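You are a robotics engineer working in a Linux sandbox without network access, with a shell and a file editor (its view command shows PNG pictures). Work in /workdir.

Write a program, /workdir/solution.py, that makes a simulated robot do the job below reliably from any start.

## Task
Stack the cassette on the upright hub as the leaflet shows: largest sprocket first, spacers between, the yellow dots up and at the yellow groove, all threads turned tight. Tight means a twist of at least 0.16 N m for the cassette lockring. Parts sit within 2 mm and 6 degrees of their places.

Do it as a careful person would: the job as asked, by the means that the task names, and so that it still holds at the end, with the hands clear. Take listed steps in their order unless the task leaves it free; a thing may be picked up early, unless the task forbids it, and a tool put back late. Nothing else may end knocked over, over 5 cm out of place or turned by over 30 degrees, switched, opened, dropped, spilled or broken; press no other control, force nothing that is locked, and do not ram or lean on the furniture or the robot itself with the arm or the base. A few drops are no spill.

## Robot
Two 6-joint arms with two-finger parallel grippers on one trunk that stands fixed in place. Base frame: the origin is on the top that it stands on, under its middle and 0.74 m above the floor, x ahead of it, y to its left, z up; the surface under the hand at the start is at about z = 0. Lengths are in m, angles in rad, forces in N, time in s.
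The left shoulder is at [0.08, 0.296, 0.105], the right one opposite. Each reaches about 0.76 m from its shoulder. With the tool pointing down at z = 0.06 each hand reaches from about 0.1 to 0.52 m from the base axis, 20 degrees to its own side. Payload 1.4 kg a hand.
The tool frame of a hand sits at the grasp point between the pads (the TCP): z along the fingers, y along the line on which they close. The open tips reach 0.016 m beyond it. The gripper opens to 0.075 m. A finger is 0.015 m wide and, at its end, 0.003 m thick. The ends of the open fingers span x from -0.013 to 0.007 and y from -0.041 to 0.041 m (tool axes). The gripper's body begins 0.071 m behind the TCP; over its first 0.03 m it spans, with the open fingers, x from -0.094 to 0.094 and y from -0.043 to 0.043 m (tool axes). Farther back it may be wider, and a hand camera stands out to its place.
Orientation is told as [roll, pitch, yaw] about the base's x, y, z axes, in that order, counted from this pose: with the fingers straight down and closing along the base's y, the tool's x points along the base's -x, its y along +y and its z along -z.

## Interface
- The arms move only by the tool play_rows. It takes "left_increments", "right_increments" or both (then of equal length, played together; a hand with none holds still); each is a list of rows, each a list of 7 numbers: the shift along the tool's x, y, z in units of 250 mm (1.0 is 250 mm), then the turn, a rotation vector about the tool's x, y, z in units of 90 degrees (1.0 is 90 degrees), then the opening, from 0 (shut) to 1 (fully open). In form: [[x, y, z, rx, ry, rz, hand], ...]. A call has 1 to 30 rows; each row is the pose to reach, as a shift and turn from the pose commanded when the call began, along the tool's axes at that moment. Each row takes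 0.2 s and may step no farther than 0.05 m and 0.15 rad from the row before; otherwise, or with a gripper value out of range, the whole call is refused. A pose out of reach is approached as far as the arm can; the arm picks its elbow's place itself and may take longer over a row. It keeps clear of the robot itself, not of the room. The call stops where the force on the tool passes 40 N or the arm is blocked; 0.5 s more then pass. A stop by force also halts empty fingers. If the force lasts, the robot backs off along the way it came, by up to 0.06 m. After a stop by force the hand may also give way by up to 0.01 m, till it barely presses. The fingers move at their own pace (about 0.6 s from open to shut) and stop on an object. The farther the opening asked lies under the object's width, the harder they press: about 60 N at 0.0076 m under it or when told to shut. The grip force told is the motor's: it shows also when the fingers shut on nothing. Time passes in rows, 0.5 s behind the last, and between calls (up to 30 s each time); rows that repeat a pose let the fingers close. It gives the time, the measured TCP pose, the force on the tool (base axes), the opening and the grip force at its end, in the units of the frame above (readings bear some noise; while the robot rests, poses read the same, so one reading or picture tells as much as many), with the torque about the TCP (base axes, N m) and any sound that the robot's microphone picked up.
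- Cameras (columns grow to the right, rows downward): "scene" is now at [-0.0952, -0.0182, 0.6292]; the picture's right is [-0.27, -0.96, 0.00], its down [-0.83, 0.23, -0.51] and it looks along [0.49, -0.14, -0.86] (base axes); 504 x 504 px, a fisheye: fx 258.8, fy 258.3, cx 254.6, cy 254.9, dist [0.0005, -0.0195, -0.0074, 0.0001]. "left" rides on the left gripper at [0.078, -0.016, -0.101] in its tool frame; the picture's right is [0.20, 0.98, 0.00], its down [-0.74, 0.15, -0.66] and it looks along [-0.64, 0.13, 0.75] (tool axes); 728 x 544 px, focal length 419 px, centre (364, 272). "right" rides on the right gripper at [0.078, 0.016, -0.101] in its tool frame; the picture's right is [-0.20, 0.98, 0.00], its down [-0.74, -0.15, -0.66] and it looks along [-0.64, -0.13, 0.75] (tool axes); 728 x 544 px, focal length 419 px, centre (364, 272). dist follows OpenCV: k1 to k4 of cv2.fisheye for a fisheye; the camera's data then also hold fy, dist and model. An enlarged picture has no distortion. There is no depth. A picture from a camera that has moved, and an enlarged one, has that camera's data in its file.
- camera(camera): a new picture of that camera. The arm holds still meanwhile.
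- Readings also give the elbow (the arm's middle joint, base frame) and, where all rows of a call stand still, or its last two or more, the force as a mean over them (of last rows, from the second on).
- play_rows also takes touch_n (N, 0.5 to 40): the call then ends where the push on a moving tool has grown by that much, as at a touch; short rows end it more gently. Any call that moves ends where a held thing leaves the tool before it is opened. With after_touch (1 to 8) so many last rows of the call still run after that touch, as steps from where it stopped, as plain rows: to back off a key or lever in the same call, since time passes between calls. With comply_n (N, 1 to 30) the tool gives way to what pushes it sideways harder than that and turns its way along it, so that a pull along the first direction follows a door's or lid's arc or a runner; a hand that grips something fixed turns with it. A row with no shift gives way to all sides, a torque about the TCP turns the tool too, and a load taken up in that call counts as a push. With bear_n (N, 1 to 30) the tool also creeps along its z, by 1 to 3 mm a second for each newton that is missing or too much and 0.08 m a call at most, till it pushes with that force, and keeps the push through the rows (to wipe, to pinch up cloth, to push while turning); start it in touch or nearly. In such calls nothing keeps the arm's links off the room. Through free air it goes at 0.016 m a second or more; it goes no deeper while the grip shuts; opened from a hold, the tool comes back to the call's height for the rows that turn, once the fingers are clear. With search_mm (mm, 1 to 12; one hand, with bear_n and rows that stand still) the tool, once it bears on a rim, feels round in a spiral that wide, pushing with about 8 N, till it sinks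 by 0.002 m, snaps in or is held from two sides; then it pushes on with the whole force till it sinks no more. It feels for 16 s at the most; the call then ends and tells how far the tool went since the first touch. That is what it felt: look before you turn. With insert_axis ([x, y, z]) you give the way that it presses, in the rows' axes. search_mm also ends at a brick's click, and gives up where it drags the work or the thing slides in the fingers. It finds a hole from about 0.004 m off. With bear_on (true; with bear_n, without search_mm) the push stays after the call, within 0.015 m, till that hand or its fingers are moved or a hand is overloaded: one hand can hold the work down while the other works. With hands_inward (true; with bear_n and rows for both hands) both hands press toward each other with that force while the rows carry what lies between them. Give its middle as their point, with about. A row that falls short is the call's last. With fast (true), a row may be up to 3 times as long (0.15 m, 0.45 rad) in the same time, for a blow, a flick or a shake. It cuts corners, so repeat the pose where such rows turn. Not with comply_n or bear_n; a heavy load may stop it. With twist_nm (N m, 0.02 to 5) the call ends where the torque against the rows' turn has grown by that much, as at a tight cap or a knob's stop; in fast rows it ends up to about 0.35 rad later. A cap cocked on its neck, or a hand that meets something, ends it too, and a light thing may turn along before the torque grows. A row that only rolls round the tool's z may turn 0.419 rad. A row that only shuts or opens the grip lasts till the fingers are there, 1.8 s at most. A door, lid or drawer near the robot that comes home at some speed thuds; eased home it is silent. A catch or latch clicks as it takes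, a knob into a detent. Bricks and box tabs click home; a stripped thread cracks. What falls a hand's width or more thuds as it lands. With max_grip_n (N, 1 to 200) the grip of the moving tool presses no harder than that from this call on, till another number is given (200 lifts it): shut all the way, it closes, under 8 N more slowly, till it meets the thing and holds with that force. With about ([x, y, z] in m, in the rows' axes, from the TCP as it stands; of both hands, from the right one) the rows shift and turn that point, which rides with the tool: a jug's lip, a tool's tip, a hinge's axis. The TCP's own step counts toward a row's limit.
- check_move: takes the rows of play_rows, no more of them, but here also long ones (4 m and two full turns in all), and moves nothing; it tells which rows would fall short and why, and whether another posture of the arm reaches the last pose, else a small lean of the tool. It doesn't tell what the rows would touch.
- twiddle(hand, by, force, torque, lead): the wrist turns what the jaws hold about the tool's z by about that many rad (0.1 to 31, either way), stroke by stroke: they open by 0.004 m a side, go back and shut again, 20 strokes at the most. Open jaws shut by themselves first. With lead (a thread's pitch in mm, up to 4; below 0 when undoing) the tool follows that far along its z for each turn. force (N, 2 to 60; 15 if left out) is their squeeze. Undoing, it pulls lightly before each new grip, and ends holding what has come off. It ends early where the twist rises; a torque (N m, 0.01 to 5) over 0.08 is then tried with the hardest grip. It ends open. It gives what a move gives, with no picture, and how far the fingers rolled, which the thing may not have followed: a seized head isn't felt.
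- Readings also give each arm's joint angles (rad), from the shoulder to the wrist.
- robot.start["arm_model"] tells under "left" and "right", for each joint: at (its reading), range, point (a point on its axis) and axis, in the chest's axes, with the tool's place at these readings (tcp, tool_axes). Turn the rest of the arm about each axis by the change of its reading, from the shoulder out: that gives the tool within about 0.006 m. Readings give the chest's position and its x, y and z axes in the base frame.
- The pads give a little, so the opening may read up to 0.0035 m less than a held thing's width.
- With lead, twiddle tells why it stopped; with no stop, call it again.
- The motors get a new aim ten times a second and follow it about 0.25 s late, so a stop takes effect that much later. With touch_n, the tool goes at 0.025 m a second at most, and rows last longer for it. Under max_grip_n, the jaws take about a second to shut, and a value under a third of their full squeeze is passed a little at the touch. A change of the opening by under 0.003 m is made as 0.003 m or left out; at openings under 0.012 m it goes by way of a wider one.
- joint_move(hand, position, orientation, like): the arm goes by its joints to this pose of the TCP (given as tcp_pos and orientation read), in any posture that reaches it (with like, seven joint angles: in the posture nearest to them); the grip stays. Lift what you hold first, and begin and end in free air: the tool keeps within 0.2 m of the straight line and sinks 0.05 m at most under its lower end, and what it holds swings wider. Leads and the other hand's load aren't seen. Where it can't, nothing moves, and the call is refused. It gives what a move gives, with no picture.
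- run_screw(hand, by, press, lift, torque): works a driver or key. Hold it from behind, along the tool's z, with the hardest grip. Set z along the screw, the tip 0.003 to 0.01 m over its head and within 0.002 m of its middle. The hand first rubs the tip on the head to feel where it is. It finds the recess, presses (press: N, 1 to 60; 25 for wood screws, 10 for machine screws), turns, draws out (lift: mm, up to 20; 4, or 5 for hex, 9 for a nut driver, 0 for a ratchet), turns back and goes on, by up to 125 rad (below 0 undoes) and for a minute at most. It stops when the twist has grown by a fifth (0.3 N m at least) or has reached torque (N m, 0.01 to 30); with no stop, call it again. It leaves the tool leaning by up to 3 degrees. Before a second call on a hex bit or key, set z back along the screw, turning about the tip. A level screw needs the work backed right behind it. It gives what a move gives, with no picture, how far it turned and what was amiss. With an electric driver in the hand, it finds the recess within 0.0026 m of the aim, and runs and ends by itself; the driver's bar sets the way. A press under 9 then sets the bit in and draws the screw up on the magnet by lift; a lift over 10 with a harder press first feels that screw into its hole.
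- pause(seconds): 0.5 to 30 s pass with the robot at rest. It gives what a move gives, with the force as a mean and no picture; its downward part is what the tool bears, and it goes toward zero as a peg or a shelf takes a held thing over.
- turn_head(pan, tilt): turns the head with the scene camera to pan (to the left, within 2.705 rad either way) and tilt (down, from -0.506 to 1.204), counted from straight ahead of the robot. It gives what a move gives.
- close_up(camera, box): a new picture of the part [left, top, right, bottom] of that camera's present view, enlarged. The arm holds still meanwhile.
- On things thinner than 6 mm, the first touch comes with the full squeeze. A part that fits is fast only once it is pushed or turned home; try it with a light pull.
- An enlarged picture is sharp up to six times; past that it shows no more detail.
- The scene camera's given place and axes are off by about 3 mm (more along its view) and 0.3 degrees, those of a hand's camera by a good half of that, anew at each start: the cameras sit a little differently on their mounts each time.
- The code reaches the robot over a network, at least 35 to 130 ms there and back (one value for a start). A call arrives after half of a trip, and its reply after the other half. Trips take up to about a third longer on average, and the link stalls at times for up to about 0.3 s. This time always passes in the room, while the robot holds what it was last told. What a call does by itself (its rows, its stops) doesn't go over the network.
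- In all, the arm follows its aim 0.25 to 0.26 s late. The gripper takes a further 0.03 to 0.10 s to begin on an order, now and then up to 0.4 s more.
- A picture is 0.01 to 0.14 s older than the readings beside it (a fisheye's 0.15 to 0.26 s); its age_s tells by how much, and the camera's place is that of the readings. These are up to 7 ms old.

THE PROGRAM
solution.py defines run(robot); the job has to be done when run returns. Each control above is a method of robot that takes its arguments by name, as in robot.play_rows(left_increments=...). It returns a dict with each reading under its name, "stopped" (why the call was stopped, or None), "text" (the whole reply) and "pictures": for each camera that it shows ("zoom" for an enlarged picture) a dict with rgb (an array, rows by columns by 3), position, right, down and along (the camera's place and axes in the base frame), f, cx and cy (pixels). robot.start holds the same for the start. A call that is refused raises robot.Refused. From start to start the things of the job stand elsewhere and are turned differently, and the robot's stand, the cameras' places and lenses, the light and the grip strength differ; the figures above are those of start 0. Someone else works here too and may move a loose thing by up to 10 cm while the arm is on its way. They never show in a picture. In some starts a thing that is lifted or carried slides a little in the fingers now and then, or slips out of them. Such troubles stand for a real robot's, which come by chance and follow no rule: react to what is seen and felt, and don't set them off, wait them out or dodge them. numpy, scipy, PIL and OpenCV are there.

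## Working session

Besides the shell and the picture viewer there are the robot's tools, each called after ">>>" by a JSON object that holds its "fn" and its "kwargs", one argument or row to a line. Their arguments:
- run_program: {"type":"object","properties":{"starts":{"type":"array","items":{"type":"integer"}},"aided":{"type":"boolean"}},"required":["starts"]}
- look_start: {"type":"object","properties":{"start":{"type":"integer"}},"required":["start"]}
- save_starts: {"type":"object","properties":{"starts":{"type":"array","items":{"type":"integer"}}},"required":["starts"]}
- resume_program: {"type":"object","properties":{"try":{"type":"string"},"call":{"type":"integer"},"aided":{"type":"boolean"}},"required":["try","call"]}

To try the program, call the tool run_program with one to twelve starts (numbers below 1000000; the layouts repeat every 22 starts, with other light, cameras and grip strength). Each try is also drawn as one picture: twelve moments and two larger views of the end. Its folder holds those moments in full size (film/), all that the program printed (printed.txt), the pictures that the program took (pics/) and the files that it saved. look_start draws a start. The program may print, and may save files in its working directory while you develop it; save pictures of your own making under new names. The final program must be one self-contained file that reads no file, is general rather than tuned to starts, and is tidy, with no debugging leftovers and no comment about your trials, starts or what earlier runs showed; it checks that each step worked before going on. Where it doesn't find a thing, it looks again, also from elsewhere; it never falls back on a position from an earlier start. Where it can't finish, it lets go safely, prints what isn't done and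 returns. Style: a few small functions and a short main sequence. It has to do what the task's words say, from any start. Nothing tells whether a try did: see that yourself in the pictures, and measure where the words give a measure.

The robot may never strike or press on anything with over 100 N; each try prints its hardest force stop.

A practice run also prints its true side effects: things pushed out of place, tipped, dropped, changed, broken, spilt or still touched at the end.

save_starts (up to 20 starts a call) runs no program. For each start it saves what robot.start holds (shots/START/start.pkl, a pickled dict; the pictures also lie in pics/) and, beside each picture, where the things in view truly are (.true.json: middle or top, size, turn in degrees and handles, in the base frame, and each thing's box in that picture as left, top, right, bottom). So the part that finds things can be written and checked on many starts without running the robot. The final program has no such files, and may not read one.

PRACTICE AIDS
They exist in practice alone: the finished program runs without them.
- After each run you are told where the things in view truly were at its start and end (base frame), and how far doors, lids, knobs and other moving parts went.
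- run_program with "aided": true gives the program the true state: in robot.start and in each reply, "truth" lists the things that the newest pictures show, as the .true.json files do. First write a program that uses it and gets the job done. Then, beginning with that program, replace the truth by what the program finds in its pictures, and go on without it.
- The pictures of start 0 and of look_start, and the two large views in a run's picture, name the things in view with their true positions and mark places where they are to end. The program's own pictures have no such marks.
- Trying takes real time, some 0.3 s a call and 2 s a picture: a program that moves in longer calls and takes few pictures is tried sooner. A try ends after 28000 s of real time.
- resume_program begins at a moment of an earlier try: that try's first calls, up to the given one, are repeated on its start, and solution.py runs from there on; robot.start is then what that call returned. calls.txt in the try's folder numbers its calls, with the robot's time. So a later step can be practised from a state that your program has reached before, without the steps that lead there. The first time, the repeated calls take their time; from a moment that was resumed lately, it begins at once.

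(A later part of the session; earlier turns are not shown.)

```bash
cd /workdir; cat src/c_see.py src/d_models.py
```

```text
# ---------------------------------------------------------------- fitting edge models to pictures

TINTS = {"light": [[0.33, 0.34, 0.33]], "dark": [[-0.33, -0.34, -0.33]], "yellow": [[0.5, 0.5, -1]],
         "blue": [[-1, 0, 1]], "red": [[1, -1, 0]], "any": 0.7 * np.eye(3)}


def camera_pose(picture):
    u, _, v = np.linalg.svd(np.c_[picture["right"], picture["down"], picture["along"]])
    return pose(picture["position"], u @ v)


def pixels(picture, points):
    """Where points, given in the camera's axes, show in a picture."""
    xy = points[..., :2] / np.maximum(points[..., 2:], 1e-3)
    if "dist" in picture:
        r = norm(xy, axis=-1, keepdims=True) + 1e-9
        xy = xy / r * np.arctan(r) * np.polyval([*picture["dist"][::-1], 1], np.arctan(r) ** 2)
    focal, centre = np.float32([[picture["f"], picture.get("fy", picture["f"])], [picture["cx"], picture["cy"]]])
    return xy * focal + centre - 0.5


def enlarge(robot, camera, picture, place, point, size):
    seen = apply(inv(place), np.array([point]))[0]
    shape = np.array(picture["rgb"].shape[1::-1], float)
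    half = min(picture["f"] * size / norm(seen) / shape[1], 1) * shape / 2
    middle = np.clip(pixels(picture, seen) + 0.5, half, shape - half)
    box = [float(v) for v in (*(middle - half), *(middle + half))]
    return robot.close_up(camera=camera, box=box)["pictures"]["zoom"]


def sample(image, spots):
    spots = spots.astype(np.float32)
    values = cv2.remap(image, spots[..., 0], spots[..., 1], cv2.INTER_LINEAR, borderMode=cv2.BORDER_REPLICATE)
    return values.reshape(*spots.shape[:2], -1)


class View:
    """A picture and the pose of its camera."""

    def __init__(self, picture, place=None):
        self.picture, self.place = picture, camera_pose(picture) if place is None else place
        self.smooth = cv2.GaussianBlur(picture["rgb"].astype(np.float32), (0, 0), 0.8) / 255
        self.tints = {}

    def tint(self, name):
        if name not in self.tints:
            self.tints[name] = self.smooth @ np.float32(TINTS[name]).T
        return self.tints[name]

    def pixels(self, points):
        return pixels(self.picture, apply(inv(self.place), points))

    def shows(self, spots):
        return ((spots > 2) & (spots < np.array(self.smooth.shape[1::-1]) - 3)).all(-1)

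    def scale(self, T):
        return self.picture["f"] / norm(T[:3, 3] - self.place[:3, 3])

    def at_height(self, T, height):
        """T, shifted along the line of sight to that height."""
        sight = T[:3, 3] - self.place[:3, 3]
        return moved(T, sight * (height - T[2, 3]) / sight[2])

    def outline(self, edges, T):
        """The edge points that count from here, their pixels and their outward normals in the picture."""
        points, along, out = edges((inv(T) @ self.place)[:3, 3])
        spots, ahead, outside = (self.pixels(apply(T, points + 1e-4 * step)) for step in (0, along, out))
        normals = unit(ahead - spots)[:, ::-1] * [-1, 1]
        return points, spots, normals * np.sign(((outside - spots) * normals).sum(1))[:, None]

    def contrast(self, name, spots, across):
        step = sample(self.tint(name), spots - across) - sample(self.tint(name), spots + across)
        return (norm(step, axis=-1) if name == "any" else step[..., 0]) * self.shows(spots)

    def ranked(self, model, T, poses, blur):
        """The poses near T, in the order of how well the model's edges lie on edges in the picture."""
        score = 0
        for name, edges in model:
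            points, _, normals = self.outline(edges, T)
            if len(points):
                spots = pixels(self.picture, apply(np.float32(inv(self.place) @ poses), np.float32(points)))
                score += np.clip(self.contrast(name, spots, normals * max(1.5, blur * self.scale(T))), -0.05, 0.12).sum(1)
        return poses[np.argsort(-score)]

    def slide(self, model, T, reach):
        """Shifts T across the line of sight to where the model matches best."""
        shifts = np.stack(grid(*[np.linspace(-reach, reach, 41)] * 2), -1)
        return self.ranked(model, T, moved(T, shifts[norm(shifts, axis=1) <= reach] @ self.place[:3, :2].T), reach / 20)[0]

    def find(self, mark, model, guess, reach, spread):
        """Finds a mark of the model within reach of the guess, then the pose round it that fits best."""
        T = self.slide(mark, guess, reach)
        sight, starts = unit(T[:3, 3] - self.place[:3, 3]), T[None]
        for size, pinned in ((1, mark), (0.3, model)):
            pivots = pose(RANDOM.choice(self.outline(pinned[0][1], T)[0], 2000))
            depths = size * RANDOM.normal(size=2000) / norm(sight @ T[:3, :3] / spread[:3])
            turns = twist(RANDOM.normal(size=(2000, 6)) * np.r_[0.0003, 0.0003, 0.0003, size * np.array(spread[3:])])
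            tries = moved(RANDOM.choice(starts, 2000) @ pivots, np.outer(depths, sight)) @ turns @ inv(pivots)
            starts = self.ranked(model, T, tries, 0.0007)[:40]
        return max((self.fit(model, start, spread, T) for start in starts[:3]), key=lambda fit: fit.share)

    def probe(self, name, edges, T, reach):
        """For each edge point: how far off the picture's edge lies, how that changes with T, a weight and a tolerance."""
        points, spots, normals = self.outline(edges, T)
        if not len(points):
            return np.zeros(0), np.zeros((0, 6)), np.zeros(0), np.zeros(0)
        rates = np.stack([((self.pixels(apply(T, points + 1e-4 * e)) - spots) * normals).sum(1) for e in (X, Y, Z)], 1) * 1e4
        span = int(max(3, reach * self.scale(T)))
        steps = np.arange(-span, span + 1)
        slope = self.contrast(name, spots[:, None] + normals[:, None] * steps[:, None], normals[:, None]) / 2
        best = np.argmax(slope * (1 - 0.5 * (steps / span) ** 2), 1)
        inner = np.clip(best, 1, 2 * span - 1)
        a, b, c = (slope[np.arange(len(best)), inner + i] for i in (-1, 0, 1))
        off = steps[inner] + np.clip((a - c) / (2 * (a - 2 * b + c) - 1e-9), -1, 1)
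        weight = ((best == inner) & (b > 0.008)) * np.minimum(b / 0.03, 1)
        return off, np.c_[rates, np.cross(points, rates)], weight, np.full(len(off), max(1, span / 4))

    def fit(self, model, T, spread, guess=None):
        """The pose near T at which the model fits, within about spread (m and rad, in its own axes) of the guess."""
        guess, prior = T if guess is None else guess, np.diag(1 / np.square(spread))
        for reach in np.repeat((0.002, 0.0012, 0.0007, 0.0004), 2):
            off, rates, weight, tolerance = map(np.concatenate, zip(*[self.probe(*part, T, reach) for part in model]))
            change, pull = np.zeros(6), prior @ untwist(inv(guess) @ T)
            for _ in range(5):
                trust = weight / (1 + ((off - rates @ change) / tolerance) ** 2) ** 2 / tolerance**2
                firmness = rates.T @ (rates * trust[:, None]) + prior
                change = np.linalg.solve(firmness, rates.T @ (trust * off) - pull)
            T = T @ twist(change)
        return Fit(T, np.mean((weight > 0) & (abs(off - rates @ change) < 1)), firmness)


class Fit:
    """A fitted pose, the share of the model's edges that lie on edges in the picture, and the pose's firmness."""

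    def __init__(self, place, share, firmness):
        self.place, self.share, self.firmness = place, share, firmness


# ---------------------------------------------------------------- the things' shapes
# A model lists (tint, edges); edges(eye) gives points, directions and normals that point away from the tint.

TEETH = (36, 32, 28, 24, 21, 18, 16, 14, 12, 11)
PLATE, SPACER = 0.0016, 0.00235
SHOULDER, HUB_HEIGHT = -0.0376, 0.162
SLOT_PITCH, RACK_FLOOR = 0.0383, 0.012
RACK_HALF, BOARD_HALF = (0.13, 0.065), (0.115, 0.175)
# Places on the board, from its middle: x points from the sprockets' row to the spacers.
SPROCKET_PEGS = {14: (-0.071, 0.132, 0.025), 12: (-0.071, 0.042, 0.025), 11: (-0.071, -0.043, 0.025)}
LOCKRING_PEG = (-0.071, -0.128, 0.028)
SPACER_PEGS = [(0.011, 0.108 - 0.072 * i, 0.0272) for i in range(4)] + [(0.081, 0.144 - 0.072 * i, 0.0272) for i in range(5)]


def tip_radius(teeth):
    return 0.00635 / np.sin(np.pi / teeth) + 0.0019


def polar(radius, angle):
    return np.stack([radius * np.cos(angle), radius * np.sin(angle), 0 * angle], -1)


def circle(radius, count, inward=False):
    out = polar(1, np.arange(count) * 2 * np.pi / count)
    return radius * out, -out if inward else out


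def polygon(corners):
    points, along, _ = lines([(a, b, Z) for a, b in zip(corners, np.roll(corners, -1, 0))], 0.0015)(None)
    return points, np.cross(along, Z)


def toothed_rim(teeth):
    tip, corners = tip_radius(teeth), []
    for angle in np.pi / 2 + np.arange(teeth) * 2 * np.pi / teeth:
        corners += [*apply(turn(Z, angle), np.array([(tip, -0.00165, 0), (tip, 0.00165, 0)]))]
        gullet = (tip - 0.0019) * X + polar(0.00395, np.radians(np.linspace(242, 118, 7)))
        corners += [*apply(turn(Z, angle + np.pi / teeth), gullet)]
    return polygon(corners)


def splined_bore():
    angles = np.radians(np.add.outer(40 * np.arange(9), (-4, 4, 16, 24))).ravel()
    return polar(np.tile((0.0165, 0.0165, 0.0176, 0.0176), 9), angles), polar(-1, angles)


def lines(segments, step=0.001):
    rows = []
    for a, b, out in np.array(segments, float).reshape(-1, 3, 3):
        count = max(1, int(norm(b - a) / step))
        rows += [(a + (b - a) * (i + 0.5) / count, unit(b - a), out) for i in range(count)]
    edges = tuple(np.array(rows).reshape(-1, 3, 3).swapaxes(0, 1))
    return lambda eye: edges


def wall(loop, top, bottom, hide=False):
    """The outline of an upright wall along a loop; with hide, only where it faces away from the eye."""
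    points, out = loop

    def edges(eye):
        facing = ((eye - points) * out).sum(1) > 0
        heights = np.where(facing == (eye[2] > top), bottom, top)
        keep = ~(facing & hide)
        return (points + np.outer(heights, Z))[keep], np.cross(Z, out)[keep], out[keep]
    return edges


def plate(loop, half):
    """The edges of a plate's face, and those of its other face where they show."""
    points, out = loop

    def edges(eye):
        facing, face = ((eye - points) * out).sum(1) > 0, np.sign(eye[2]) * half * Z
        normals = np.r_[out, out[facing]]
        return np.r_[points + face, points[facing] - face], np.cross(Z, normals), normals
    return edges


def bevelled(loop, height, bevel):
    points, out = loop

    def edges(eye):
        beyond = ((eye - points) * out).sum(1) < height - eye[2]
        return points + height * Z - bevel * np.where(beyond[:, None], out, Z), np.cross(Z, out), out
    return edges


def placed(model, T):
    def move(edges):
        def moved_edges(eye):
            points, along, out = edges(apply(inv(T), eye[None])[0])
            return apply(T, points), along @ T[:3, :3].T, out @ T[:3, :3].T
        return moved_edges
    return [(name, move(edges)) for name, edges in model]


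def sprocket_model(teeth, up=np.zeros(3)):
    """x points to the yellow dot, z out of the dot's face. Standing in the rack, only the side that is up shows."""
    loops = [toothed_rim(teeth)] + [splined_bore()] * (teeth > 11)
    loops = [(points[points @ up > -0.01], out[points @ up > -0.01]) for points, out in loops]
    return [("any", plate(loop, PLATE / 2)) for loop in loops] + dot_model(teeth)


def dot_model(teeth):
    place, size = {11: (0.0187, 0.0015), 12: (0.0193, 0.0017)}.get(teeth, (0.0205, 0.00225))
    top = PLATE / 2 + 0.001 * (teeth == 11)
    return placed([("yellow", wall(circle(size, 16), 0, 0))], pose([place, 0, top]))


def spacer_model():
    return [("blue", wall(circle(0.0205, 90), SPACER / 2, -SPACER / 2)),
            ("blue", wall(circle(0.0178, 70, True), SPACER / 2, -SPACER / 2, True))]


def lockring_model():
    """Its frame lies in the middle of its knurled head."""
    knurl = polygon(polar(np.tile((0.02, 0.0192), 48), np.arange(96) * np.pi / 48))
    return [("red", wall(knurl, 0.002, -0.002)), ("red", wall(circle(0.0115, 60, True), 0.0017, -0.002, True))]


def cap_model():
    """The hub's frame lies in the middle of its top, with x toward the yellow groove."""
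    return [("light", bevelled(circle(0.00955, 60), -0.001, 0.00047)),
            ("light", bevelled(circle(0.00595, 40, True), -0.001, 0.00047))]


def hub_model(bare=0.036):
    """The hub's top and that much of its splines."""
    def flanks(eye):
        out = polar(1, np.arctan2(eye[1], eye[0]) + np.arccos(0.01722 / norm(eye[:2])) * np.array([1, -1]))
        return lines([(0.01722 * u - 0.004 * Z, 0.01722 * u - min(bare, 0.02) * Z, u) for u in out])(eye)

    def rim(eye):
        points, along, out = wall(circle(0.01497, 80, True), 0, 0)(eye)
        far = ((eye - points) * out).sum(1) > 0
        return points[far], along[far], out[far]

    def groove(eye):
        sides = [s for s in (1, -1) if s * eye[1] < 0.4 * norm(eye[:2])]
        return lines([((0.01605, s * 0.00262, -0.001), (0.01605, s * 0.00262, 0.002 - bare), s * Y) for s in sides])(eye)

    return cap_model() + [("light", rim)] + [("yellow", groove), ("any", flanks)] * (bare > 0.008)


def finger_model(width):
    segments = []
    for s in (1, -1):
        y = s * width / 2
        segments += [((0.006, y + s * 0.00276, 0.013), (0.006, y + s * 0.0058, -0.004), s * Y),
                     ((-0.00537, y, 0.0149), (-0.01793, y, 0.001), Z - X), ((0.002, y, 0.01492), (-0.006, y, 0.01492), Z)]
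        segments += [((0.006, y + s * 0.0003, 0.0142), (0.006, y + s * 0.0024, 0.0142), Z)] * 3
    return [("dark", lines(segments, 0.0007))]


class Part:
    """A sprocket, a spacer or the lockring. seat is the height of its middle in the hub's frame once it is stacked."""

    def __init__(self, name, model, radius, seat, teeth=0, peg=None):
        self.name, self.model, self.radius, self.seat, self.teeth = name, model, radius, seat, teeth
        self.mark = dot_model(teeth) if teeth else model
        self.peg = None if peg is None else pose(peg) @ turn(Z, np.pi * (teeth > 0))
        self.rolled = 0.0

    def disc(self, T):
        return Solid(T, [0, 0, PLATE / 2], self.radius)

    def balls(self):
        rings = np.arange(self.radius - 0.007, 0.01, -0.022)
        return np.array([(*point, 0.01) for r in rings for point in circle(r, int(r / 0.0035) + 2)[0]])


def cassette():
    """The parts in the order in which they go on the hub."""
    parts = []
    for i, teeth in enumerate(TEETH):
        bottom = SHOULDER + i * (PLATE + SPACER)
        if i:
            parts.append(Part(f"spacer {i}", spacer_model(), 0.0205, bottom - SPACER / 2, peg=SPACER_PEGS[i - 1]))
        parts.append(Part(f"the {teeth} tooth sprocket", sprocket_model(teeth), tip_radius(teeth), bottom + PLATE / 2,
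                          teeth, SPROCKET_PEGS.get(teeth)))
    return parts + [Part("the lockring", lockring_model(), 0.02, 0.00255, peg=LOCKRING_PEG)]
```

```bash
cd /workdir; cat src/e_survey.py src/f_bench.py src/g_plan.py
```

```text
# ---------------------------------------------------------------- the bench, seen from the head

CELL = 0.004
GROUND = np.stack(np.meshgrid(np.arange(-0.12, 0.76, CELL), np.arange(-1.04, 0.72, CELL), 0, indexing="ij"), -1)[:, :, 0]


def colours(view, height):
    """Maps of the bench at that height: where it shows mat, wood, paper and yellow."""
    spots = view.pixels(GROUND + height * Z)
    rgb = sample(view.smooth, spots) * view.shows(spots)[..., None]
    total = rgb.sum(-1) + 0.02
    red, green, blue = np.moveaxis(rgb, -1, 0) / total
    mat = green - red > 0.035
    return {"mat": mat, "wood": (red - green > 0.03) & (red - green < 0.2) & (green - blue > 0.045),
            "paper": (total > 1.7 * np.median(total[mat])) & (abs(red - blue) < 0.09) & ~mat,
            "yellow": (np.minimum(red, green) - blue) * total}


def find_plank(wood, half, open_end=0.0):
    """The pose of the wooden rectangle with these half sizes, and how well it fits.

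    That much of its far end may be hidden."""
    span = np.arange(-60, 61) * CELL
    spots = np.stack(np.meshgrid(span, span, 0, indexing="ij"), -1)[:, :, 0]
    found = []
    for angle in np.radians(np.arange(-50, 50, 1.5)):
        local = apply(turn(Z, -angle), spots)
        out = (abs(local[..., :2]) - half).max(-1)
        shown = local[..., 0] < half[0] - open_end if open_end else True
        border = shown * np.clip(-out / CELL * 2, -1, 1) * (abs(out) < 0.014)
        pattern = border / abs(border).sum() + 0.5 * (out < 0) / (out < 0).sum()
        score = cv2.filter2D(wood.astype(np.float32), -1, pattern.astype(np.float32), borderType=cv2.BORDER_CONSTANT)
        best = np.unravel_index(score.argmax(), score.shape)
        found.append((pose(GROUND[best]) @ turn(Z, angle), score[best]))
    return max(found, key=lambda candidate: candidate[1])


def yellow_spots(view, count=8):
    """Places where the hub may stand: thin yellow marks at the height of its groove."""
    yellow = colours(view, HUB_HEIGHT - 0.018)["yellow"]
    ridge = ndimage.gaussian_filter(yellow, 1) - ndimage.maximum_filter(ndimage.minimum_filter(yellow, 4), 8)
    ridge[(ridge < ndimage.maximum_filter(ridge, 9)) | (GROUND[..., 0] < 0.12)] = -1
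    return GROUND.reshape(-1, 3)[np.argsort(-ridge.ravel())[:count]] + (0.016, 0, HUB_HEIGHT)


class Clutter:
    """Whatever else stands on the bench: leaflets that lean back, and things up to a hand's width high."""

    def __init__(self, view, known):
        low = colours(view, 0.05)
        other = ~low["mat"] & ~low["wood"] & (GROUND[..., 0] > 0.2)
        paper = colours(view, 0)["paper"] & (GROUND[..., 0] > 0.2)
        eye = view.place[:3, 3]
        for mask, level_of_map in ((other, 0.05), (paper, 0)):
            heights = (np.arange(0, 0.19, 0.015) - level_of_map) / (eye[2] - level_of_map)
            spots = GROUND[mask] + level_of_map * Z
            sight = spots[:, None] + heights[:, None] * (eye - spots)[:, None]
            sight = np.concatenate([sight, np.full(sight.shape[:2] + (1,), 0.02)], -1)
            mask[mask] = np.min([solid.gap(sight) for solid in known], 0) > 0
        paper = ndimage.binary_opening(paper, iterations=2)
        behind = np.cumsum(np.maximum.accumulate(paper), 0) * CELL
        height = np.maximum(0.11 * ndimage.binary_opening(other, iterations=2), np.minimum(1.9 * behind, 0.28))
        filled = height[::2, ::2, None] > np.arange(0.004, 0.45, 2 * CELL)
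        self.distance = ndimage.distance_transform_edt(~filled) * 2 * CELL - CELL

    def gap(self, balls):
        cells = np.moveaxis((balls[..., :3] - GROUND[0, 0] - 0.004 * Z) / (2 * CELL), -1, 0)
        return (ndimage.map_coordinates(self.distance, cells, order=1, mode="nearest") - balls[..., 3]).min(-1)


class Bench:
    """Where the things are and how far the work has got."""

    def __init__(self, robot):
        self.robot = robot
        self.hub = self.rack = self.board = self.clutter = self.picture = None
        self.parts = cassette()
        self.racked, self.stacked = [part for part in self.parts if part.peg is None], []
        self.arms = left, right = Arm(robot, "left", self.obstacles), Arm(robot, "right", self.obstacles)
        left.other, right.other = right, left

    def slot(self, part):
        """The pose that a sprocket has in the rack with its dot at the top."""
        place = [(3 - TEETH.index(part.teeth)) * SLOT_PITCH, 0, RACK_FLOOR + part.radius - 0.0003]
        return self.rack @ pose(place) @ turn(Y, -np.pi / 2)

    def note_racked(self, part, T):
        """Takes the rack's place and a sprocket's roll from that sprocket's pose."""
        part.rolled = -np.arctan2(T[2, 1], T[2, 0])
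        self.rack = turn(Z, np.arctan2(-T[1, 2], -T[0, 2]))
        self.rack = moved(self.rack, T[:3, 3] - self.slot(part)[:3, 3])

    def things(self):
        solids = [("hub", post(self.hub[:3, 3], 0.0175, 0, HUB_HEIGHT)),
                  ("flange", post(self.hub[:3, 3], 0.035, 0, HUB_HEIGHT + SHOULDER - 0.006)),
                  ("foot", Solid(lifted(self.hub, -HUB_HEIGHT), [0.055, 0.055, 0.01])),
                  ("rack", Solid(self.rack, [*RACK_HALF, 0.028])), ("board", Solid(self.board, [*BOARD_HALF, 0.03]))]
        solids += [(part.name, part.disc(self.slot(part))) for part in self.racked]
        return solids + [("hub", part.disc(lifted(self.hub, part.seat))) for part in self.stacked if part.teeth]

    def obstacles(self):
        room = [("room", Solid(pose(place), [9, 9, 9])) for place in (-9 * Z, 9.7 * X, 9.82 * Y)]
        if self.clutter is None:
            return room + [("unknown", Solid(pose(0.63 * X), [0.5, 9, 0.18]))]
        return room + [("clutter", self.clutter)] + self.things()

    def hub_model(self):
        """What shows of the hub, with the topmost sprocket on it."""
        top = [part for part in self.stacked if part.teeth][-1:]
        rims = [placed(part.model[:1], pose(part.seat * Z))[0] for part in top]
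        return hub_model(-self.stacked[-1].seat - SPACER / 2 if top else 0.036) + rims

    def look(self, point=None, size=None):
        """A picture from the head, enlarged to a square of that size round the point."""
        if point is None:
            self.picture = self.robot.camera(camera="scene")["pictures"]["scene"]
            return View(self.picture)
        return View(enlarge(self.robot, "scene", self.picture, camera_pose(self.picture), point, size))

    def find_hub(self, view):
        for spot in yellow_spots(view):
            close, model = self.look(spot, 0.19), hub_model()
            fit = close.fit(model, close.slide(model, pose(spot) @ turn(Z, np.pi), 0.025), [0.01] * 3 + [0.001] * 3)
            fit = close.fit(model, close.at_height(fit.place, HUB_HEIGHT), [0.01, 0.01, 0.0001, 0.001, 0.001, 0.003])
            if fit.share > 0.55:
                return fit.place
        return None

    def survey(self):
        """Finds hub, rack and board, turning the head if need be."""
        self.arms[0].park()
        self.arms[1].park(OUT_OF_SIGHT)
        for pan in (-0.3, -0.8, 0.2):
            self.robot.turn_head(pan=pan, tilt=1.0)
            self.robot.pause(seconds=0.5)
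            view = self.look()
            wood = colours(view, 0.012)["wood"]
            (rack, rack_match), (board, board_match) = find_plank(wood, RACK_HALF, 0.06), find_plank(wood, BOARD_HALF)
            self.hub = self.find_hub(view) if self.hub is None else self.hub
            if self.hub is not None and rack_match > 0.6 and board_match > 0.6:
                self.rack, self.board = rack, board
                self.clutter = Clutter(view, [solid for _, solid in self.things()])
                return
        raise Trouble("hub, rack and board were not all found")


# ---------------------------------------------------------------- choosing grips (tool poses in a part's frame)

ENOUGH_ROOM, LEAST_ROOM, WORTHLESS = 0.02, 0.005, -0.11
PINCH_DEPTH, PINCH_OPENING = 0.014, 0.02
STEP = np.radians(5)
ANGLES, SKEWS, SLOT_LEANS = STEP * np.arange(-26, 27), 3 * STEP * np.arange(-7, 8), (0, 0.12, -0.12)
LEANS, AROUND = np.radians([15, 20, 25, 30, 35, 40]), np.radians(np.arange(-180, 180, 10))
HOVER, HIGH_HOVER = 0.024, 0.04


def least_room(arm, poses, width, near):
    return np.minimum(arm.room(arm.inverse(np.array(poses)), width, [near]).min(0), ENOUGH_ROOM)


def worth(room):
    return room + 30 * np.minimum(room - LEAST_ROOM, 0)


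def best(values):
    return np.unravel_index(values.argmax(), values.shape)


def pinch(part, angle, skew, side):
    """A grip on a sprocket's faces; the hand comes from angle, and the tips lie skew farther round the rim."""
    back, across = polar(1, angle), np.multiply.outer(side, Z)
    axes = np.stack([np.cross(back, across), across, -back], -1)
    return pose(polar(part.radius - PINCH_DEPTH, angle + skew) + 0.016 * back, axes)


def drawn_back(part, grip):
    """The pose in which the fingers of a pinch have just left the sprocket."""
    way = unit((grip @ pose(0.016 * Z))[..., :3, 3] * (1, 1, 0))
    corner = apply(grip, np.array([(0.007, 0, 0.016), (-0.005, 0, 0.016), (-0.02, 0, 0), (-0.04, 0, -0.025)]))
    ahead = (corner * way[..., None, :]).sum(-1)
    inside = np.maximum((part.radius + 0.012) ** 2 - (corner**2).sum(-1) + ahead**2, 0)
    return moved(grip, way * (np.sqrt(inside) - ahead * (inside > 0)).max(-1)[..., None])


def out_of_slot(part, lean, share=1.0):
    """Lifts a sprocket, in its slot's axes, by that share of the way out; leaning it lets the wrist reach higher."""
    bottom = -part.radius * X
    return pose(bottom + np.multiply.outer(share, 0.021 * X)) @ turn(Y, lean * np.square(share)) @ pose(-bottom)


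def room_to_lift(arm, part, slot, grips):
    """For each of the leans."""
    return np.array([least_room(arm, [slot @ out_of_slot(part, lean) @ grips], PLATE, part.name) - 0.03 * abs(lean)
                     for lean in SLOT_LEANS])


def pinch_rooms(bench, arm, part):
    """All pinches (by skew, side and angle) and the room that they leave in the slot, on the way out and at the hub."""
    skew, side, angle = np.meshgrid(SKEWS, (1, -1), ANGLES, indexing="ij")
    grips, slot, low = pinch(part, angle, skew, side), bench.slot(part), lifted(bench.hub, part.seat + 0.005)
    away = drawn_back(part, grips)
    in_slot = least_room(arm, [slot @ grips, slot @ away], PINCH_OPENING, part.name)
    at_hub = least_room(arm, [lifted(bench.hub, HIGH_HOVER) @ grips, low @ grips, low @ away], 0.006, "hub")
    return grips, in_slot, np.minimum(in_slot, room_to_lift(arm, part, slot, grips).max(0)), at_hub


def plan_pinch(bench, part):
    """The next thing to do with a sprocket in the rack: an arm, a pinch in the slot's axes and a turn.

    With no turn the sprocket goes to the hub. Else it has to be turned in its slot first, since no
    hand can both take it out and put it on with the dot at the groove."""
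    rooms = [(arm, *pinch_rooms(bench, arm, part)) for arm in bench.arms]
    rolls = np.subtract.outer(ANGLES, ANGLES) - part.rolled
    effort = np.where(abs(rolls) > STEP / 2, 0.005 + 0.003 * abs(rolls), 0) + 0.003 * SKEWS[:, None, None, None] ** 2
    ways = []
    for arm, grips, _, out, at_hub in rooms:
        value = worth(np.minimum(out[..., :, None], at_hub[..., None, :])) - effort
        ways.append((value.max(), arm, grips[best(value)[:3]], rolls[best(value)[2:]]))
    value, arm, grip, needed = max(ways, key=lambda way: way[0])
    if value < WORTHLESS:
        raise Trouble(f"no hand can take {part.name} from the rack to the hub")
    return (arm, grip, 0) if abs(needed) <= STEP / 2 else plan_roll(part, rooms, needed)


def plan_roll(part, rooms, needed):
    strokes = []
    for (arm, grips, in_slot, _, _), steps in itertools.product(rooms, range(1, int(abs(needed) / STEP) + 2)):
        room = np.lib.stride_tricks.sliding_window_view(in_slot, steps + 1, -1).min(-1)
        angle = min(steps * STEP, abs(needed))
        value = worth(room) - 0.001 * SKEWS[:, None, None] ** 2 + 0.03 * angle / abs(needed)
        skew, side, first = best(value)
        strokes.append((value.max(), arm, grips[skew, side, first + steps * (needed < 0)], np.sign(needed) * angle))
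    value, arm, grip, angle = max(strokes, key=lambda stroke: stroke[0])
    if value < WORTHLESS:
        raise Trouble(f"no hand can turn {part.name} in its slot")
    return arm, grip, angle


def edge_grip(angle, lean, below):
    """A grip across a flat part's rim with the fingers' lower corners, which reach that far below its middle."""
    lean = np.asarray(lean, float)
    inward = np.minimum(below / np.tan(2 * lean), 0.004)
    touch = np.stack([0.006 - below * np.sin(lean) - inward * np.cos(lean), 0 * lean,
                      0.015 - below * np.cos(lean) + inward * np.sin(lean)], -1)
    return turn(Z, angle) @ turn(Y, -lean) @ DOWN @ pose(-touch)


def edge_grips(part):
    """By lean and angle: across two teeth of a sprocket, or beside the rib that carries a ring."""
    below = 0.0025 if part.seat < -0.006 else 0.002
    if not part.teeth:
        return edge_grip(AROUND[abs(np.sin(AROUND)) < 0.8], LEANS[:, None], below)
    tips = polar(part.radius, np.pi / 2 + np.arange(part.teeth) * 2 * np.pi / part.teeth)
    across = np.roll(tips, part.teeth // 2, 0)
    first, second = np.r_[tips, across], np.r_[across, tips]
    x, y, _ = (first - second).T
    return pose((first + second) / 2) @ edge_grip(np.arctan2(-x, y), LEANS[:, None], below)


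def wide_enough(part):
    return min(2 * part.radius + 0.014, FULL_OPENING)


def plan_edge_grip(bench, part):
    """An arm, its grip at the board, and how far a ring is best turned on the way to the hub."""
    grips, peg = edge_grips(part), bench.board @ part.peg
    turns = turn(Z, [0] if part.teeth else AROUND)
    ways = []
    for arm in bench.arms:
        at_peg = least_room(arm, [peg @ grips, lifted(peg, 0.03) @ grips], wide_enough(part), "board")
        at_hub = least_room(arm, [lifted(bench.hub, height) @ turns[:, None, None] @ grips
                                  for height in (HOVER + 0.006, part.seat)], wide_enough(part), "hub")
        value = worth(np.minimum(at_peg, at_hub)) + 0.2 * (at_peg + at_hub) - 0.03 * abs(LEANS[:, None] - LEANS[2])
        wrist = sum(norm(arm.inverse(T @ grips)[..., 4:], axis=-1) for T in (peg, bench.hub @ turns[:, None, None]))
        value -= 0.001 * wrist
        ways.append((value.max(), arm, grips[best(value)[1:]], turns[best(value)[0]]))
    value, arm, grip, turned = max(ways, key=lambda way: way[0])
    if value < WORTHLESS:
        raise Trouble(f"no hand can take {part.name} from the board to the hub")
    return arm, grip, turned


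def plan_strokes(bench, part):
    """An arm and its grips along the longest clockwise way that a hand can go round the hub."""
    ways = []
    for arm in bench.arms:
        x, y, _ = apply(inv(bench.hub), arm.base[None])[0]
        steps = np.arange(49)
        grips = edge_grip(np.arctan2(-y, -x) + STEP * (24 - steps), LEANS[:, None], 0.001)
        room = least_room(arm, [lifted(bench.hub, height) @ grips for height in (0.03, part.seat)], wide_enough(part), "hub")
        length = steps - np.maximum.accumulate(np.where(room > 0.012, -1, steps), 1)
        lean, last = best(length - 60 * LEANS[:, None] ** 2 * (length > 0))
        ways.append((arm, grips[lean, last + 1 - length[lean, last]:last + 1]))
    arm, grips = max(ways, key=lambda way: len(way[1]))
    if len(grips) < 6:
        raise Trouble(f"no hand can turn {part.name}")
    return arm, grips
```

```bash
cd /workdir; cat src/h_rack.py src/i_hub.py; cat tmp/ed.py tmp/sum.sh tmp/ck.py tmp/dry.py sheet.py
```

```text
# ---------------------------------------------------------------- calibrating an arm

def direction(arm, point, aside, elevation):
    """From the point up toward the arm's shoulder, turned aside by that angle."""
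    x, y, _ = arm.base - point
    return polar(np.cos(elevation), np.arctan2(y, x) + aside) + np.sin(elevation) * Z


def fitted_error(arm, hub, sightings):
    def misses(error):
        tools = [links(arm.base + error[6:], q + error[:6])[-1] for q, _, _ in sightings]
        return np.concatenate([weight @ untwist(inv(tool @ seen) @ hub) for tool, (_, seen, weight) in zip(tools, sightings)]
                              + [error / ERROR_SPREAD])
    return optimize.least_squares(misses, arm.error, x_scale=ERROR_SPREAD, loss="soft_l1").x


def calibrate(bench, arm):
    """Finds the arm's errors from three looks at the hub, so that it has the hub where the head sees it."""
    middle, sightings = bench.hub[:3, 3] - 0.01 * Z, []
    for aside, elevation in ((0, 0.9), (0.9, 0.6), (-0.9, 0.6), (0, 0.5), (0.5, 1.0), (-0.5, 1.0)):
        arm.travel(arm.vantage(middle, direction(arm, middle, aside, elevation), 0.17))
        view = arm.look(middle, 0.09 if sightings else 0.14)
        fit = view.find(cap_model(), hub_model(), bench.hub, 0.03, [0.008] * 3 + [0.03 if sightings else 0.08] * 3)
        if fit.share > 0.5:
            doubt = inv(fit.firmness) + np.diag(np.square([0.0005] * 3 + [0.012] * 3))
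            sightings.append((joints(arm.base, arm.reading), inv(arm.tool) @ fit.place, inv(np.linalg.cholesky(doubt))))
            arm.error = fitted_error(arm, bench.hub, sightings)
        if len(sightings) == 3:
            return
    raise Trouble(f"the {arm.hand} camera does not find the hub")


# ---------------------------------------------------------------- taking a sprocket from the rack

def spot_racked(bench, arm, part, guess, near):
    """The pose of a sprocket in its slot, seen from close to the tool pose near; None if it is not there."""
    arm.travel(arm.vantage(guess[:3, 3], bench.rack[:3, :3] @ (-0.5, 0, 1), 0.1 + 1.6 * part.radius, near=near), FULL_OPENING)
    view = arm.look(guess[:3, 3], 2 * part.radius + 0.04)
    fit = view.find(part.mark, sprocket_model(part.teeth, guess[2, :3]), guess, 0.02, [0.006] * 3 + [0.03, 0.03, 0.08])
    return fit.place if fit.share > 0.52 else None


def pinch_racked(arm, part, slot, grip):
    """Gives the slot's pose as the hand has felt it."""
    arm.travel(slot @ drawn_back(part, grip), PINCH_OPENING)
    arm.move(slot @ grip, 0.012, rest=1)
    arm.settle(slot @ grip, 0.0012)
    arm.grip(0)
    arm.relax()
    return arm.tool @ inv(grip)


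def roll_in_slot(arm, part, slot, grip, angle):
    """Turns a pinched sprocket just clear of the slot's floor, and lets it stand again."""
    down = slot @ turn(Z, angle)
    arm.follow([*lifted(slot, 0.005) @ turn(Z, np.linspace(0, angle, int(abs(angle) / 0.1) + 2)) @ grip] + [down @ grip] * 2)
    arm.grip(PINCH_OPENING)
    arm.move(down @ drawn_back(part, grip), 0.012)
    part.rolled += angle


def lift_from_slot(bench, arm, part, slot, grip):
    lean = SLOT_LEANS[room_to_lift(arm, part, slot, grip).argmax()]
    arm.follow(slot @ out_of_slot(part, lean, np.arange(1, 6) / 5) @ grip)
    arm.settle(slot @ out_of_slot(part, lean) @ grip, 0.002)
    bench.racked.remove(part)


def fetch_racked(bench, part):
    """Gives the arm that holds the sprocket, and its grip."""
    for _ in range(8):
        arm, grip, angle = plan_pinch(bench, part)
        arm.other.park()
        expected = bench.slot(part) @ turn(Z, part.rolled)
        seen = spot_racked(bench, arm, part, expected, bench.slot(part) @ drawn_back(part, grip))
        if seen is None:
            continue
        bench.note_racked(part, seen)
        if norm(untwist(inv(expected) @ seen) / [0.02, 0.02, 0.02, 0.1, 0.1, 0.06]) > 1:
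            continue
        slot = pinch_racked(arm, part, seen @ turn(Z, -part.rolled), grip)
        if not angle:
            lift_from_slot(bench, arm, part, slot, grip)
            return arm, turn(Z, -part.rolled) @ grip
        roll_in_slot(arm, part, slot, grip, angle)
    raise Trouble(f"{part.name} could not be taken from the rack")


# ---------------------------------------------------------------- taking a part from the board

def spot_pegged(arm, part, guess, reach):
    view = arm.look(guess[:3, 3], 2 * part.radius + 2 * reach)
    fit = view.find(part.mark, part.model, guess, reach, [reach / 4] * 3 + [0.03, 0.03, 0.06])
    return fit.place if fit.share > 0.5 else None


def fetch_pegged(bench, part):
    """Gives the arm that holds the part, and its grip."""
    for _ in range(4):
        arm, grip, turned = plan_edge_grip(bench, part)
        arm.other.park()
        peg = bench.board @ part.peg
        arm.travel(lifted(peg, 0.03) @ grip, wide_enough(part))
        seen = spot_pegged(arm, part, peg, 0.022)
        if seen is None:
            continue
        bench.board = moved(bench.board, seen[:3, 3] - peg[:3, 3])
        arm.follow([*line(arm.aim, lifted(seen, 0.008) @ grip, 0.01), *line(lifted(seen, 0.008) @ grip, seen @ grip, 0.004)])
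        arm.settle(seen @ grip)
        arm.grip(0)
        arm.relax()
        arm.move(lifted(arm.aim, 0.03), 0.008)
        if abs(arm.width + 0.001 - 2 * part.radius) < 0.003:
            return arm, turned @ grip
    raise Trouble(f"{part.name} could not be taken from the board")


# ---------------------------------------------------------------- putting a part on the hub

PUSH = 0.006


def wiggle(arm, grip, goal, radius, dither, circles):
    """Takes the held part to goal while it circles and turns to and fro, since it sticks under a plain push."""
    share = np.arange(1, 10 * circles + 1) / (10 * circles)
    start, angle = arm.aim @ inv(grip), 2 * np.pi * circles * share
    way = start @ twist(np.outer(np.minimum(share * circles, 1), untwist(inv(start) @ goal)))
    radii = radius * np.sqrt(abs(np.sin(np.pi * share)))
    arm.follow(way @ pose(polar(radii, angle)) @ turn(Z, dither * np.sin(2 * angle)) @ grip)


def slip_on(arm, hub, grip, start, depth):
    """Works the held part down the hub from the height start to depth; gives the height that it got to.

    The joints' friction makes the tool lag, so the lag is taken up on the way down to start."""
    for above in (0.009, 0.005, 0.002, 0):
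        arm.move(arm.aim @ inv(arm.tool) @ lifted(hub, start + above) @ grip, 0.006, rest=1)
    lag = arm.aim @ inv(arm.tool)
    height, stuck = start, 0
    while height > depth and stuck < (3 if -0.004 > height > depth + 0.006 else 1 + (height > -0.004)):
        wiggle(arm, grip, lag @ lifted(hub, height - PUSH), 0.001 * (1 + stuck), 0.025 + 0.012 * stuck, 1 + stuck)
        before, height = height, (inv(hub) @ arm.tool @ inv(grip))[2, 3]
        stuck = 0 if height < before - 0.002 else stuck + 1
    return height


def find_hub_again(bench, view, reach):
    fit = view.find(cap_model(), bench.hub_model(), bench.hub, reach, [0.004] * 3 + [0.02] * 3)
    if fit.share < 0.35:
        raise Trouble("the hub is not seen")
    return fit.place


def watchers(bench, idle):
    """Ways to look at the hub: from the head and, if it finds a place for that, from the idle hand."""
    top = bench.hub[:3, 3]
    try:
        idle.travel(idle.vantage(top, direction(idle, top, 0, 0.85), 0.3, 0.35))
        error = bench.hub @ inv(find_hub_again(bench, idle.look(top - 0.02 * Z, 0.17), 0.012))
    except Trouble:
        idle.park()
        return [bench.look]

    def look(point, size):
        view = idle.look(point, size)
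        return View(view.picture, error @ view.place)
    return [bench.look, look]


def seen_pinch(arm, part, grip, looks):
    """The grip as the watchers see it; each of them is in doubt about the distance."""
    guess = arm.tool @ inv(grip)
    firmness, pull = np.diag(np.array([0.01, 0.01, 0.003, 0.1, 0.1, 0.1]) ** -2), np.zeros(6)
    for look in looks:
        view = look(guess[:3, 3], 2 * part.radius + 0.05)
        fit = view.find(part.model, part.model, guess, 0.012, [0.003] * 3 + [0.05, 0.05, 0.03])
        if fit.share > 0.4:
            depth = np.r_[0.01 * (inv(guess) @ view.place)[:3, 3], 0, 0, 0]
            weight = inv(inv(fit.firmness) + np.outer(depth, depth) + np.diag(np.repeat([0.0003, 0.005], 3) ** 2))
            firmness, pull = firmness + weight, pull + weight @ untwist(inv(guess) @ fit.place)
    if not pull.any():
        raise Trouble(f"{part.name} is not seen in the hand")
    return inv(guess @ twist(np.linalg.solve(firmness, pull))) @ arm.tool


def put_on_pinched(bench, arm, part, grip):
    arm.travel(lifted(bench.hub, HIGH_HOVER) @ grip)
    for _ in range(4):
        looks = watchers(bench, arm.other)
        arm.move(arm.aim @ inv(arm.tool) @ lifted(bench.hub, 0.02) @ grip, rest=1)
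        grip = seen_pinch(arm, part, grip, looks)
        if slip_on(arm, bench.hub, grip, 0.003, part.seat + 0.005) < -0.0045:
            break
        arm.move(lifted(bench.hub, HIGH_HOVER) @ grip, 0.006)
    else:
        raise Trouble(f"{part.name} does not go on the hub")
    held = level(arm.tool @ inv(grip))
    arm.follow(lifted(held, np.array([0.002, 0.004, 0.004])) @ grip, 0.012)
    arm.move(lifted(held, 0.004) @ drawn_back(part, grip), 0.006)


def line_up(bench, arm, part, grip):
    """The hub's pose and the grip, as the hand's camera sees them from just above the hub."""
    view = arm.look(bench.hub[:3, 3] + 0.008 * Z, 0.11)
    held = view.find(part.mark, part.model, arm.tool @ inv(grip), 0.005, [0.002] * 3 + [0.04, 0.04, 0.06])
    if held.share < 0.35:
        raise Trouble(f"{part.name} is not seen in the hand")
    return find_hub_again(bench, view, 0.012), inv(held.place) @ arm.tool


def put_on_by_edge(bench, arm, part, grip):
    arm.travel(lifted(bench.hub, HOVER) @ grip)
    for _ in range(4):
        hub, grip = line_up(bench, arm, part, grip)
        if slip_on(arm, hub, grip, 0.003, part.seat + 0.001) < max(-0.0045, part.seat + 0.001):
            break
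        arm.move(lifted(bench.hub, HOVER) @ grip, 0.006)
    else:
        raise Trouble(f"{part.name} does not go on the hub")
    arm.relax()
    arm.grip(arm.width + 0.008)
    arm.move(lifted(arm.aim, 0.012 - part.seat), 0.008)


def find_stacked(bench, part):
    """How the part lies on the hub, in the hub's frame; None if it is not seen there."""
    guess = lifted(bench.hub, part.seat)
    view = bench.look(guess[:3, 3], 2 * part.radius + 0.05)
    fit = view.find(part.mark, part.model, guess, 0.02, [0.002] * 3 + [0.08, 0.08, 0.02])
    sight = (fit.place[:3, 3] - view.place[:3, 3])
    on_axis = moved(fit.place, sight * ((bench.hub - fit.place)[:2, 3] @ sight[:2]) / (sight[:2] @ sight[:2]))
    return inv(bench.hub) @ on_axis if fit.share > 0.35 else None


def stack(bench, part):
    fetch, put_on = (fetch_racked, put_on_pinched) if part.peg is None else (fetch_pegged, put_on_by_edge)
    arm, grip = fetch(bench, part)
    arm.load = carried(inv(grip), part.balls())
    put_on(bench, arm, part, grip)
    arm.load = arm.load[:0]
    bench.stacked.append(part)
    arm.park()
    arm.other.park()
    return find_stacked(bench, part)


def prepare(bench):
    for arm in bench.arms:
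        arm.rise()
    bench.survey()
    for arm in bench.arms[::-1]:
        arm.other.park()
        calibrate(bench, arm)
def sub(p,*pairs):
    p='/workdir/'+p;s=open(p).read()
    for a,b in pairs:
        assert s.count(a)==1,(p,a,s.count(a))
        s=s.replace(a,b)
    open(p,'w').write(s)
def between(p,a,b,new):
    p='/workdir/'+p;s=open(p).read();i=s.index(a);j=s.index(b,i) if b else len(s)
    open(p,'w').write(s[:i]+new+s[j:])
for r in /workdir/runs/$1*; do echo == $(basename $r) $(grep -c STACKED $r/log.txt) stacked; grep -h "STACKED" $r/log.txt | python3 -c "
import sys,re
o=[]
for l in sys.stdin:
    v=re.findall(r'\[([^\]]*)\]',l)
    if len(v)<3: o.append('None');continue
    p=list(map(float,v[1].split()));a=list(map(float,v[2].split()));o.append(f'{p[2]:.1f}/{(a[0]**2+a[1]**2)**.5:.0f}')
print(' '.join(o))"; grep -h "TROUBLE\|mem\|!!" $r/log.txt | cut -c1-160; done
import sys; sys.path.insert(0,'/workdir');sys.path.insert(0,'/workdir/tmp')
from ld import *
import dev,time
dev.note=lambda *a:None
def ck(run,name='end'): return dev.restore(None,run,name)[0]
def why(arm,q,width=None,near=()):
    q=np.array([q]);upper,fore,camera,hand,fingers=arm.balls(q,width)
    load=carried(arm.forward(q),arm.load if not near else arm.load[:0])
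    parts=dict(upper=upper,fore=fore,cam=camera,hand=hand,fing=fingers);out={'play':0.005+0.15*np.minimum(q-LOW,HIGH-q).min()}
    if load.shape[1]: parts['load']=load
    other=np.concatenate(arm.other.balls(arm.other.inverse(arm.other.tool)))
    for k,b in parts.items():
        for n,s in arm.obstacles(): out[f'{k}/{n}']=min(out.get(f'{k}/{n}',9),s.gap(b)[0])
        out[k+'/other']=gap_between(b,other)[0]-0.015
        if k in('hand','fing','load'): out[k+'/foot']=post(arm.base,.045,0,.14).gap(b)[0]-.02;out[k+'/upper']=gap_between(b,upper)[0]-.01
        out[k+'/pole']=post((0,0),.035,0,.2).gap(b)[0]
    out['cam/foot']=post(arm.base,.045,0,.14).gap(camera)[0]+.005;out['cam/upper']=gap_between(camera,upper)[0]+.012
    return round(arm.room(q,width,near)[0]*1000,1),[(k,round(float(v)*1000,1)) for k,v in sorted(out.items(),key=lambda kv:kv[1])[:4]]
"""dry run of the motion planning: python3 tmp/dry.py j4deg layouts..."""
import sys; sys.path.insert(0,'/workdir/tmp')
from p6 import *
import main,traceback,glob,os
class Dummy:
    def __init__(s,*a): s.place=pose([0,0,.6]);s.picture=None
    def find(s,mark,model,guess,*a,**k): return Fit(guess,0.9,np.eye(6)*1e8) 
    def at_height(s,T,h): return T
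def prep(s,j4):
    f=sorted(glob.glob(f'/workdir/runs/*_start{s}/ck_0.pkl'))
    b=setup(s)
    if f:
        try: o=pickle.load(open(f[-1],'rb'))[2];b.clutter=o.clutter
        except Exception: pass
    for a in b.arms:
        a.error[3]=np.radians(j4);a.told=links(a.base,np.array(PARKED[a.hand]))[-1];T=a.told@DOWN
        b.robot.r[a.hand+'_tcp_pos']=T[:3,3];b.robot.r[a.hand+'_orientation']=Rotation.from_matrix(T[:3,:3]).as_euler('xyz')
    for a in b.arms: a.reply=b.robot.r
    return b
if __name__=='__main__':
  j4=float(sys.argv[1]);out=[]
  main.Arm.look=lambda *a,**k:Dummy();main.Bench.look=lambda *a,**k:Dummy()
  main.seen_pinch=lambda arm,part,grip,looks:(out.append('H') if len(looks)==1 else 0,grip)[1]
  main.find_stacked=lambda b,p:lifted(np.eye(4),p.seat)
  _roll=main.roll_in_slot
  def roll(arm,*a): out.append('~');return _roll(arm,*a)
  main.roll_in_slot=roll
  _grip=main.Arm.grip
  def grip(self,opening,**k):
    _grip(self,opening,**k)
    if opening==0: self.reply[self.hand+'_gripper_width']=cur[0];self.opening=cur[0]
    elif 0: pass
  main.Arm.grip=grip
  for nm in ('put_on_pinched','put_on_by_edge'):
    def w(f):
        def g(b,arm,*a): out.append(arm.hand[0]);return f(b,arm,*a)
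        return g
    setattr(main,nm,w(getattr(main,nm)))
  for s in map(int,sys.argv[2:] or range(22)):
    t=time.time();del out[:]
    _V=main.View;b=prep(s,j4)
    for part in b.parts:
        cur=[0.0012 if part.peg is None else 2*part.radius-0.001];out.append(' ')
        try:
            if part is b.parts[-1]:
                arm,grips=plan_strokes(b,part);out.append(f'lock {arm.hand[0]} {5*(len(grips)-1)} lean{np.degrees(np.arccos(-grips[0][2,2])):.0f}');plan_edge_grip(b,part)
            else: stack(b,part)
        except Trouble as e:
            out.append(f'[{part.name}: {e} @{[x.name for x in traceback.extract_tb(e.__traceback__)][2:]}]')
            if part in b.racked: b.racked.remove(part)
            if part not in b.stacked: b.stacked.append(part)
            for a in b.arms:
                a.load=a.load[:0];a.told=links(a.base,np.array(PARKED[a.hand]))[-1];T=a.told@DOWN
                b.robot.r[a.hand+'_tcp_pos']=T[:3,3];b.robot.r[a.hand+'_orientation']=Rotation.from_matrix(T[:3,:3]).as_euler('xyz')
            for a in b.arms: a.reply=b.robot.r
    print(s,''.join(out),f'rows {b.robot.rows} {time.time()-t:.0f}s',flush=True)
import cv2,glob,sys,numpy as np,os
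def sheet(files,out='tmp/a.png',cols=3,w=600):
    ims=[]
    for f in files:
        im=cv2.imread(f) if isinstance(f,str) else f
        h=int(w*544/728);s=min(w/im.shape[1],h/im.shape[0])
        im2=cv2.resize(im,None,fx=s,fy=s,interpolation=cv2.INTER_AREA)
        c=np.zeros((h,w,3),np.uint8);c[:min(h,im2.shape[0]),:min(w,im2.shape[1])]=im2[:h,:w]
        if isinstance(f,str): cv2.putText(c,os.path.basename(f)[:-4],(5,18),0,0.6,(0,255,255),2)
        ims.append(c)
    while len(ims)%cols: ims.append(np.zeros_like(ims[0]))
    cv2.imwrite(out,np.vstack([np.hstack(ims[i:i+cols]) for i in range(0,len(ims),cols)]))
if __name__=='__main__':
    run=sorted(glob.glob(f'runs/{sys.argv[1]}*'))[-1];cols=int(sys.argv[2]);w=int(sys.argv[3])
    fs=[]
    for a in sys.argv[4:]: fs+=sorted(glob.glob(f'{run}/pics/{int(a):03d}_*.png')) if a.isdigit() else sorted(glob.glob(f'{run}/{a}'))
    sheet(fs,cols=cols,w=w)
```

```bash
cd /workdir; ls runs/033_start2 | tail -30; tail -25 runs/033_start2/log.txt; tail -5 runs/033_start2/calls.txt; cat tmp/ld.py; python3 sheet.py 033_start2 2 728 'f090*.jpg' 'f089*.jpg' 'f088*.jpg' 'f087*.jpg'
```

```text
f082.pkl
f082_spot_pegged.jpg
f083.pkl
f083_line_up.jpg
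f084.pkl
f084_find_hub_again.jpg
f085.pkl
f085_find_stacked.jpg
f086.pkl
f086_spot_pegged.jpg
f087.pkl
f087_line_up.jpg
f088.pkl
f088_find_hub_again.jpg
f089.pkl
f089_find_stacked.jpg
f090.pkl
f090_spot_pegged.jpg
f091.pkl
f091_spot_pegged.jpg
f092.pkl
f092_spot_pegged.jpg
f093.pkl
f093_spot_pegged.jpg
film
film.png
log.txt
pics
printed.txt
solution.py
[527 1103s 1422r] slip_on -> -5.5 depth -4.2
[533 1115s 1449r] f085 find_stacked share 0.55 off [-1.1 -0.1 -1.8] [ 0.2 -0.  -0.3] at [308.   19.1 155. ]
[533 1115s 1449r] STACKED the 12 tooth sprocket [ 0.  -0.  -0.5] [ 0.2 -0.  -0.3]
[533 1115s 1449r] CHECKPOINT 17 call 533
[533 1115s 1449r] plan spacer 9 right lean 25 head -20 turn -110 0.2
[535 1121s 1453r] f086 spot_pegged share 0.96 off [ 5.  -1.6  0.4] [-0.4 -0.2  0. ] at [ 339.2 -452.3   26.3]
[542 1130s 1459r] fetch_pegged right P [ 336.8 -451.1   68.3] lag [-0.4 -0.3 -2.2] [ 0.2  0.3 -0. ] F [-0.3, 0.3, -1.0] w 39.6 53.0
[544 1135s 1465r] f087 line_up share 0.91 off [-0.2  0.4 -0.6] [0.  0.2 0. ] at [307.7  20.8 186.8]
[544 1135s 1465r] f088 find_hub_again share 0.59 off [ 0.8 -0.8  0.3] [-1.1  0.  -0.3] at [306.1  19.8 162.3]
[549 1143s 1475r]   wiggle (0.001, 0.025, 1) part [-1.6  0.9 -2.6] [-0.   0.2 -0.3] aim [-1.2  0.7 -3.4] [ 0.1  0.1 -0.1] F [0.1, 0.8, 0.7] w 39.6
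[549 1143s 1475r] slip_on -> -2.6 depth -2.2
[555 1154s 1505r] f089 find_stacked share 0.94 off [ 0.  -0.2 -1. ] [-0.3  0.1 -0. ] at [306.9  19.1 157.7]
[555 1154s 1505r] STACKED spacer 9 [ 0.  -0.2 -1.1] [-0.3  0.1 -0. ]
[555 1154s 1505r] CHECKPOINT 18 call 555
[555 1154s 1505r] plan the 11 tooth sprocket right lean 25 head -123 turn 0 0.0
[557 1160s 1509r] f090 spot_pegged share 0.4 off [ 2.8 -0.7 -0.4] [-0.  -1.2 -0.4] at [ 203.4 -326.5   23.7]
[557 1160s 1509r] plan the 11 tooth sprocket right lean 25 head -123 turn 0 0.0
[559 1161s 1511r] f091 spot_pegged share 0.4 off [ 3.2 -0.2 -0. ] [-0.2 -0.9 -0.1] at [ 202.8 -326.9   24. ]
[559 1161s 1511r] plan the 11 tooth sprocket right lean 25 head -123 turn 0 0.0
[561 1162s 1512r] f092 spot_pegged share 0.4 off [ 2.8 -0.6 -0.3] [ 0.  -1.2 -0.4] at [ 203.3 -326.5   23.8]
[561 1162s 1512r] plan the 11 tooth sprocket right lean 25 head -123 turn 0 0.0
[563 1163s 1515r] f093 spot_pegged share 0.4 off [ 3.1 -0.1 -0.1] [-0.2 -0.7 -0.1] at [ 203. -327.   24.]
[563 1163s 1515r] TROUBLE the 11 tooth sprocket could not be taken from the board ['g', 'fetch_pegged']
[563 1163s 1515r] CHECKPOINT end call 563
[563 1163s 1515r] mem 214 cpu 60.841233594
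559 1161.0 s close_up
560 1162.0 s play_rows
561 1162.2 s close_up
562 1163.1 s play_rows
563 1163.3 s close_up
import sys; sys.path.insert(0,'/workdir')
import pickle,glob,cv2,numpy as np
from main import *
import dev
View.fit=dev._fit;View.find=dev._find
from dev import overlay,mm
def ld(run,n):
    p,place,guess,fit=pickle.load(open(sorted(glob.glob(f'/workdir/runs/{run}*/f{n:03d}.pkl'))[0],'rb'))
    p['rgb']=cv2.imdecode(p['rgb'],1);return View(p,place),guess,fit
def rect(v,T,half=0.08,n=700,z=0):
    s=np.linspace(-half,half,n);g=np.stack(np.meshgrid(-s,-s,z,indexing='ij'),-1)[:,:,0]
    px=v.pixels(apply(T,g)).astype(np.float32)
    return cv2.remap(v.picture['rgb'][...,::-1].copy(),px[...,0],px[...,1],cv2.INTER_CUBIC)
```

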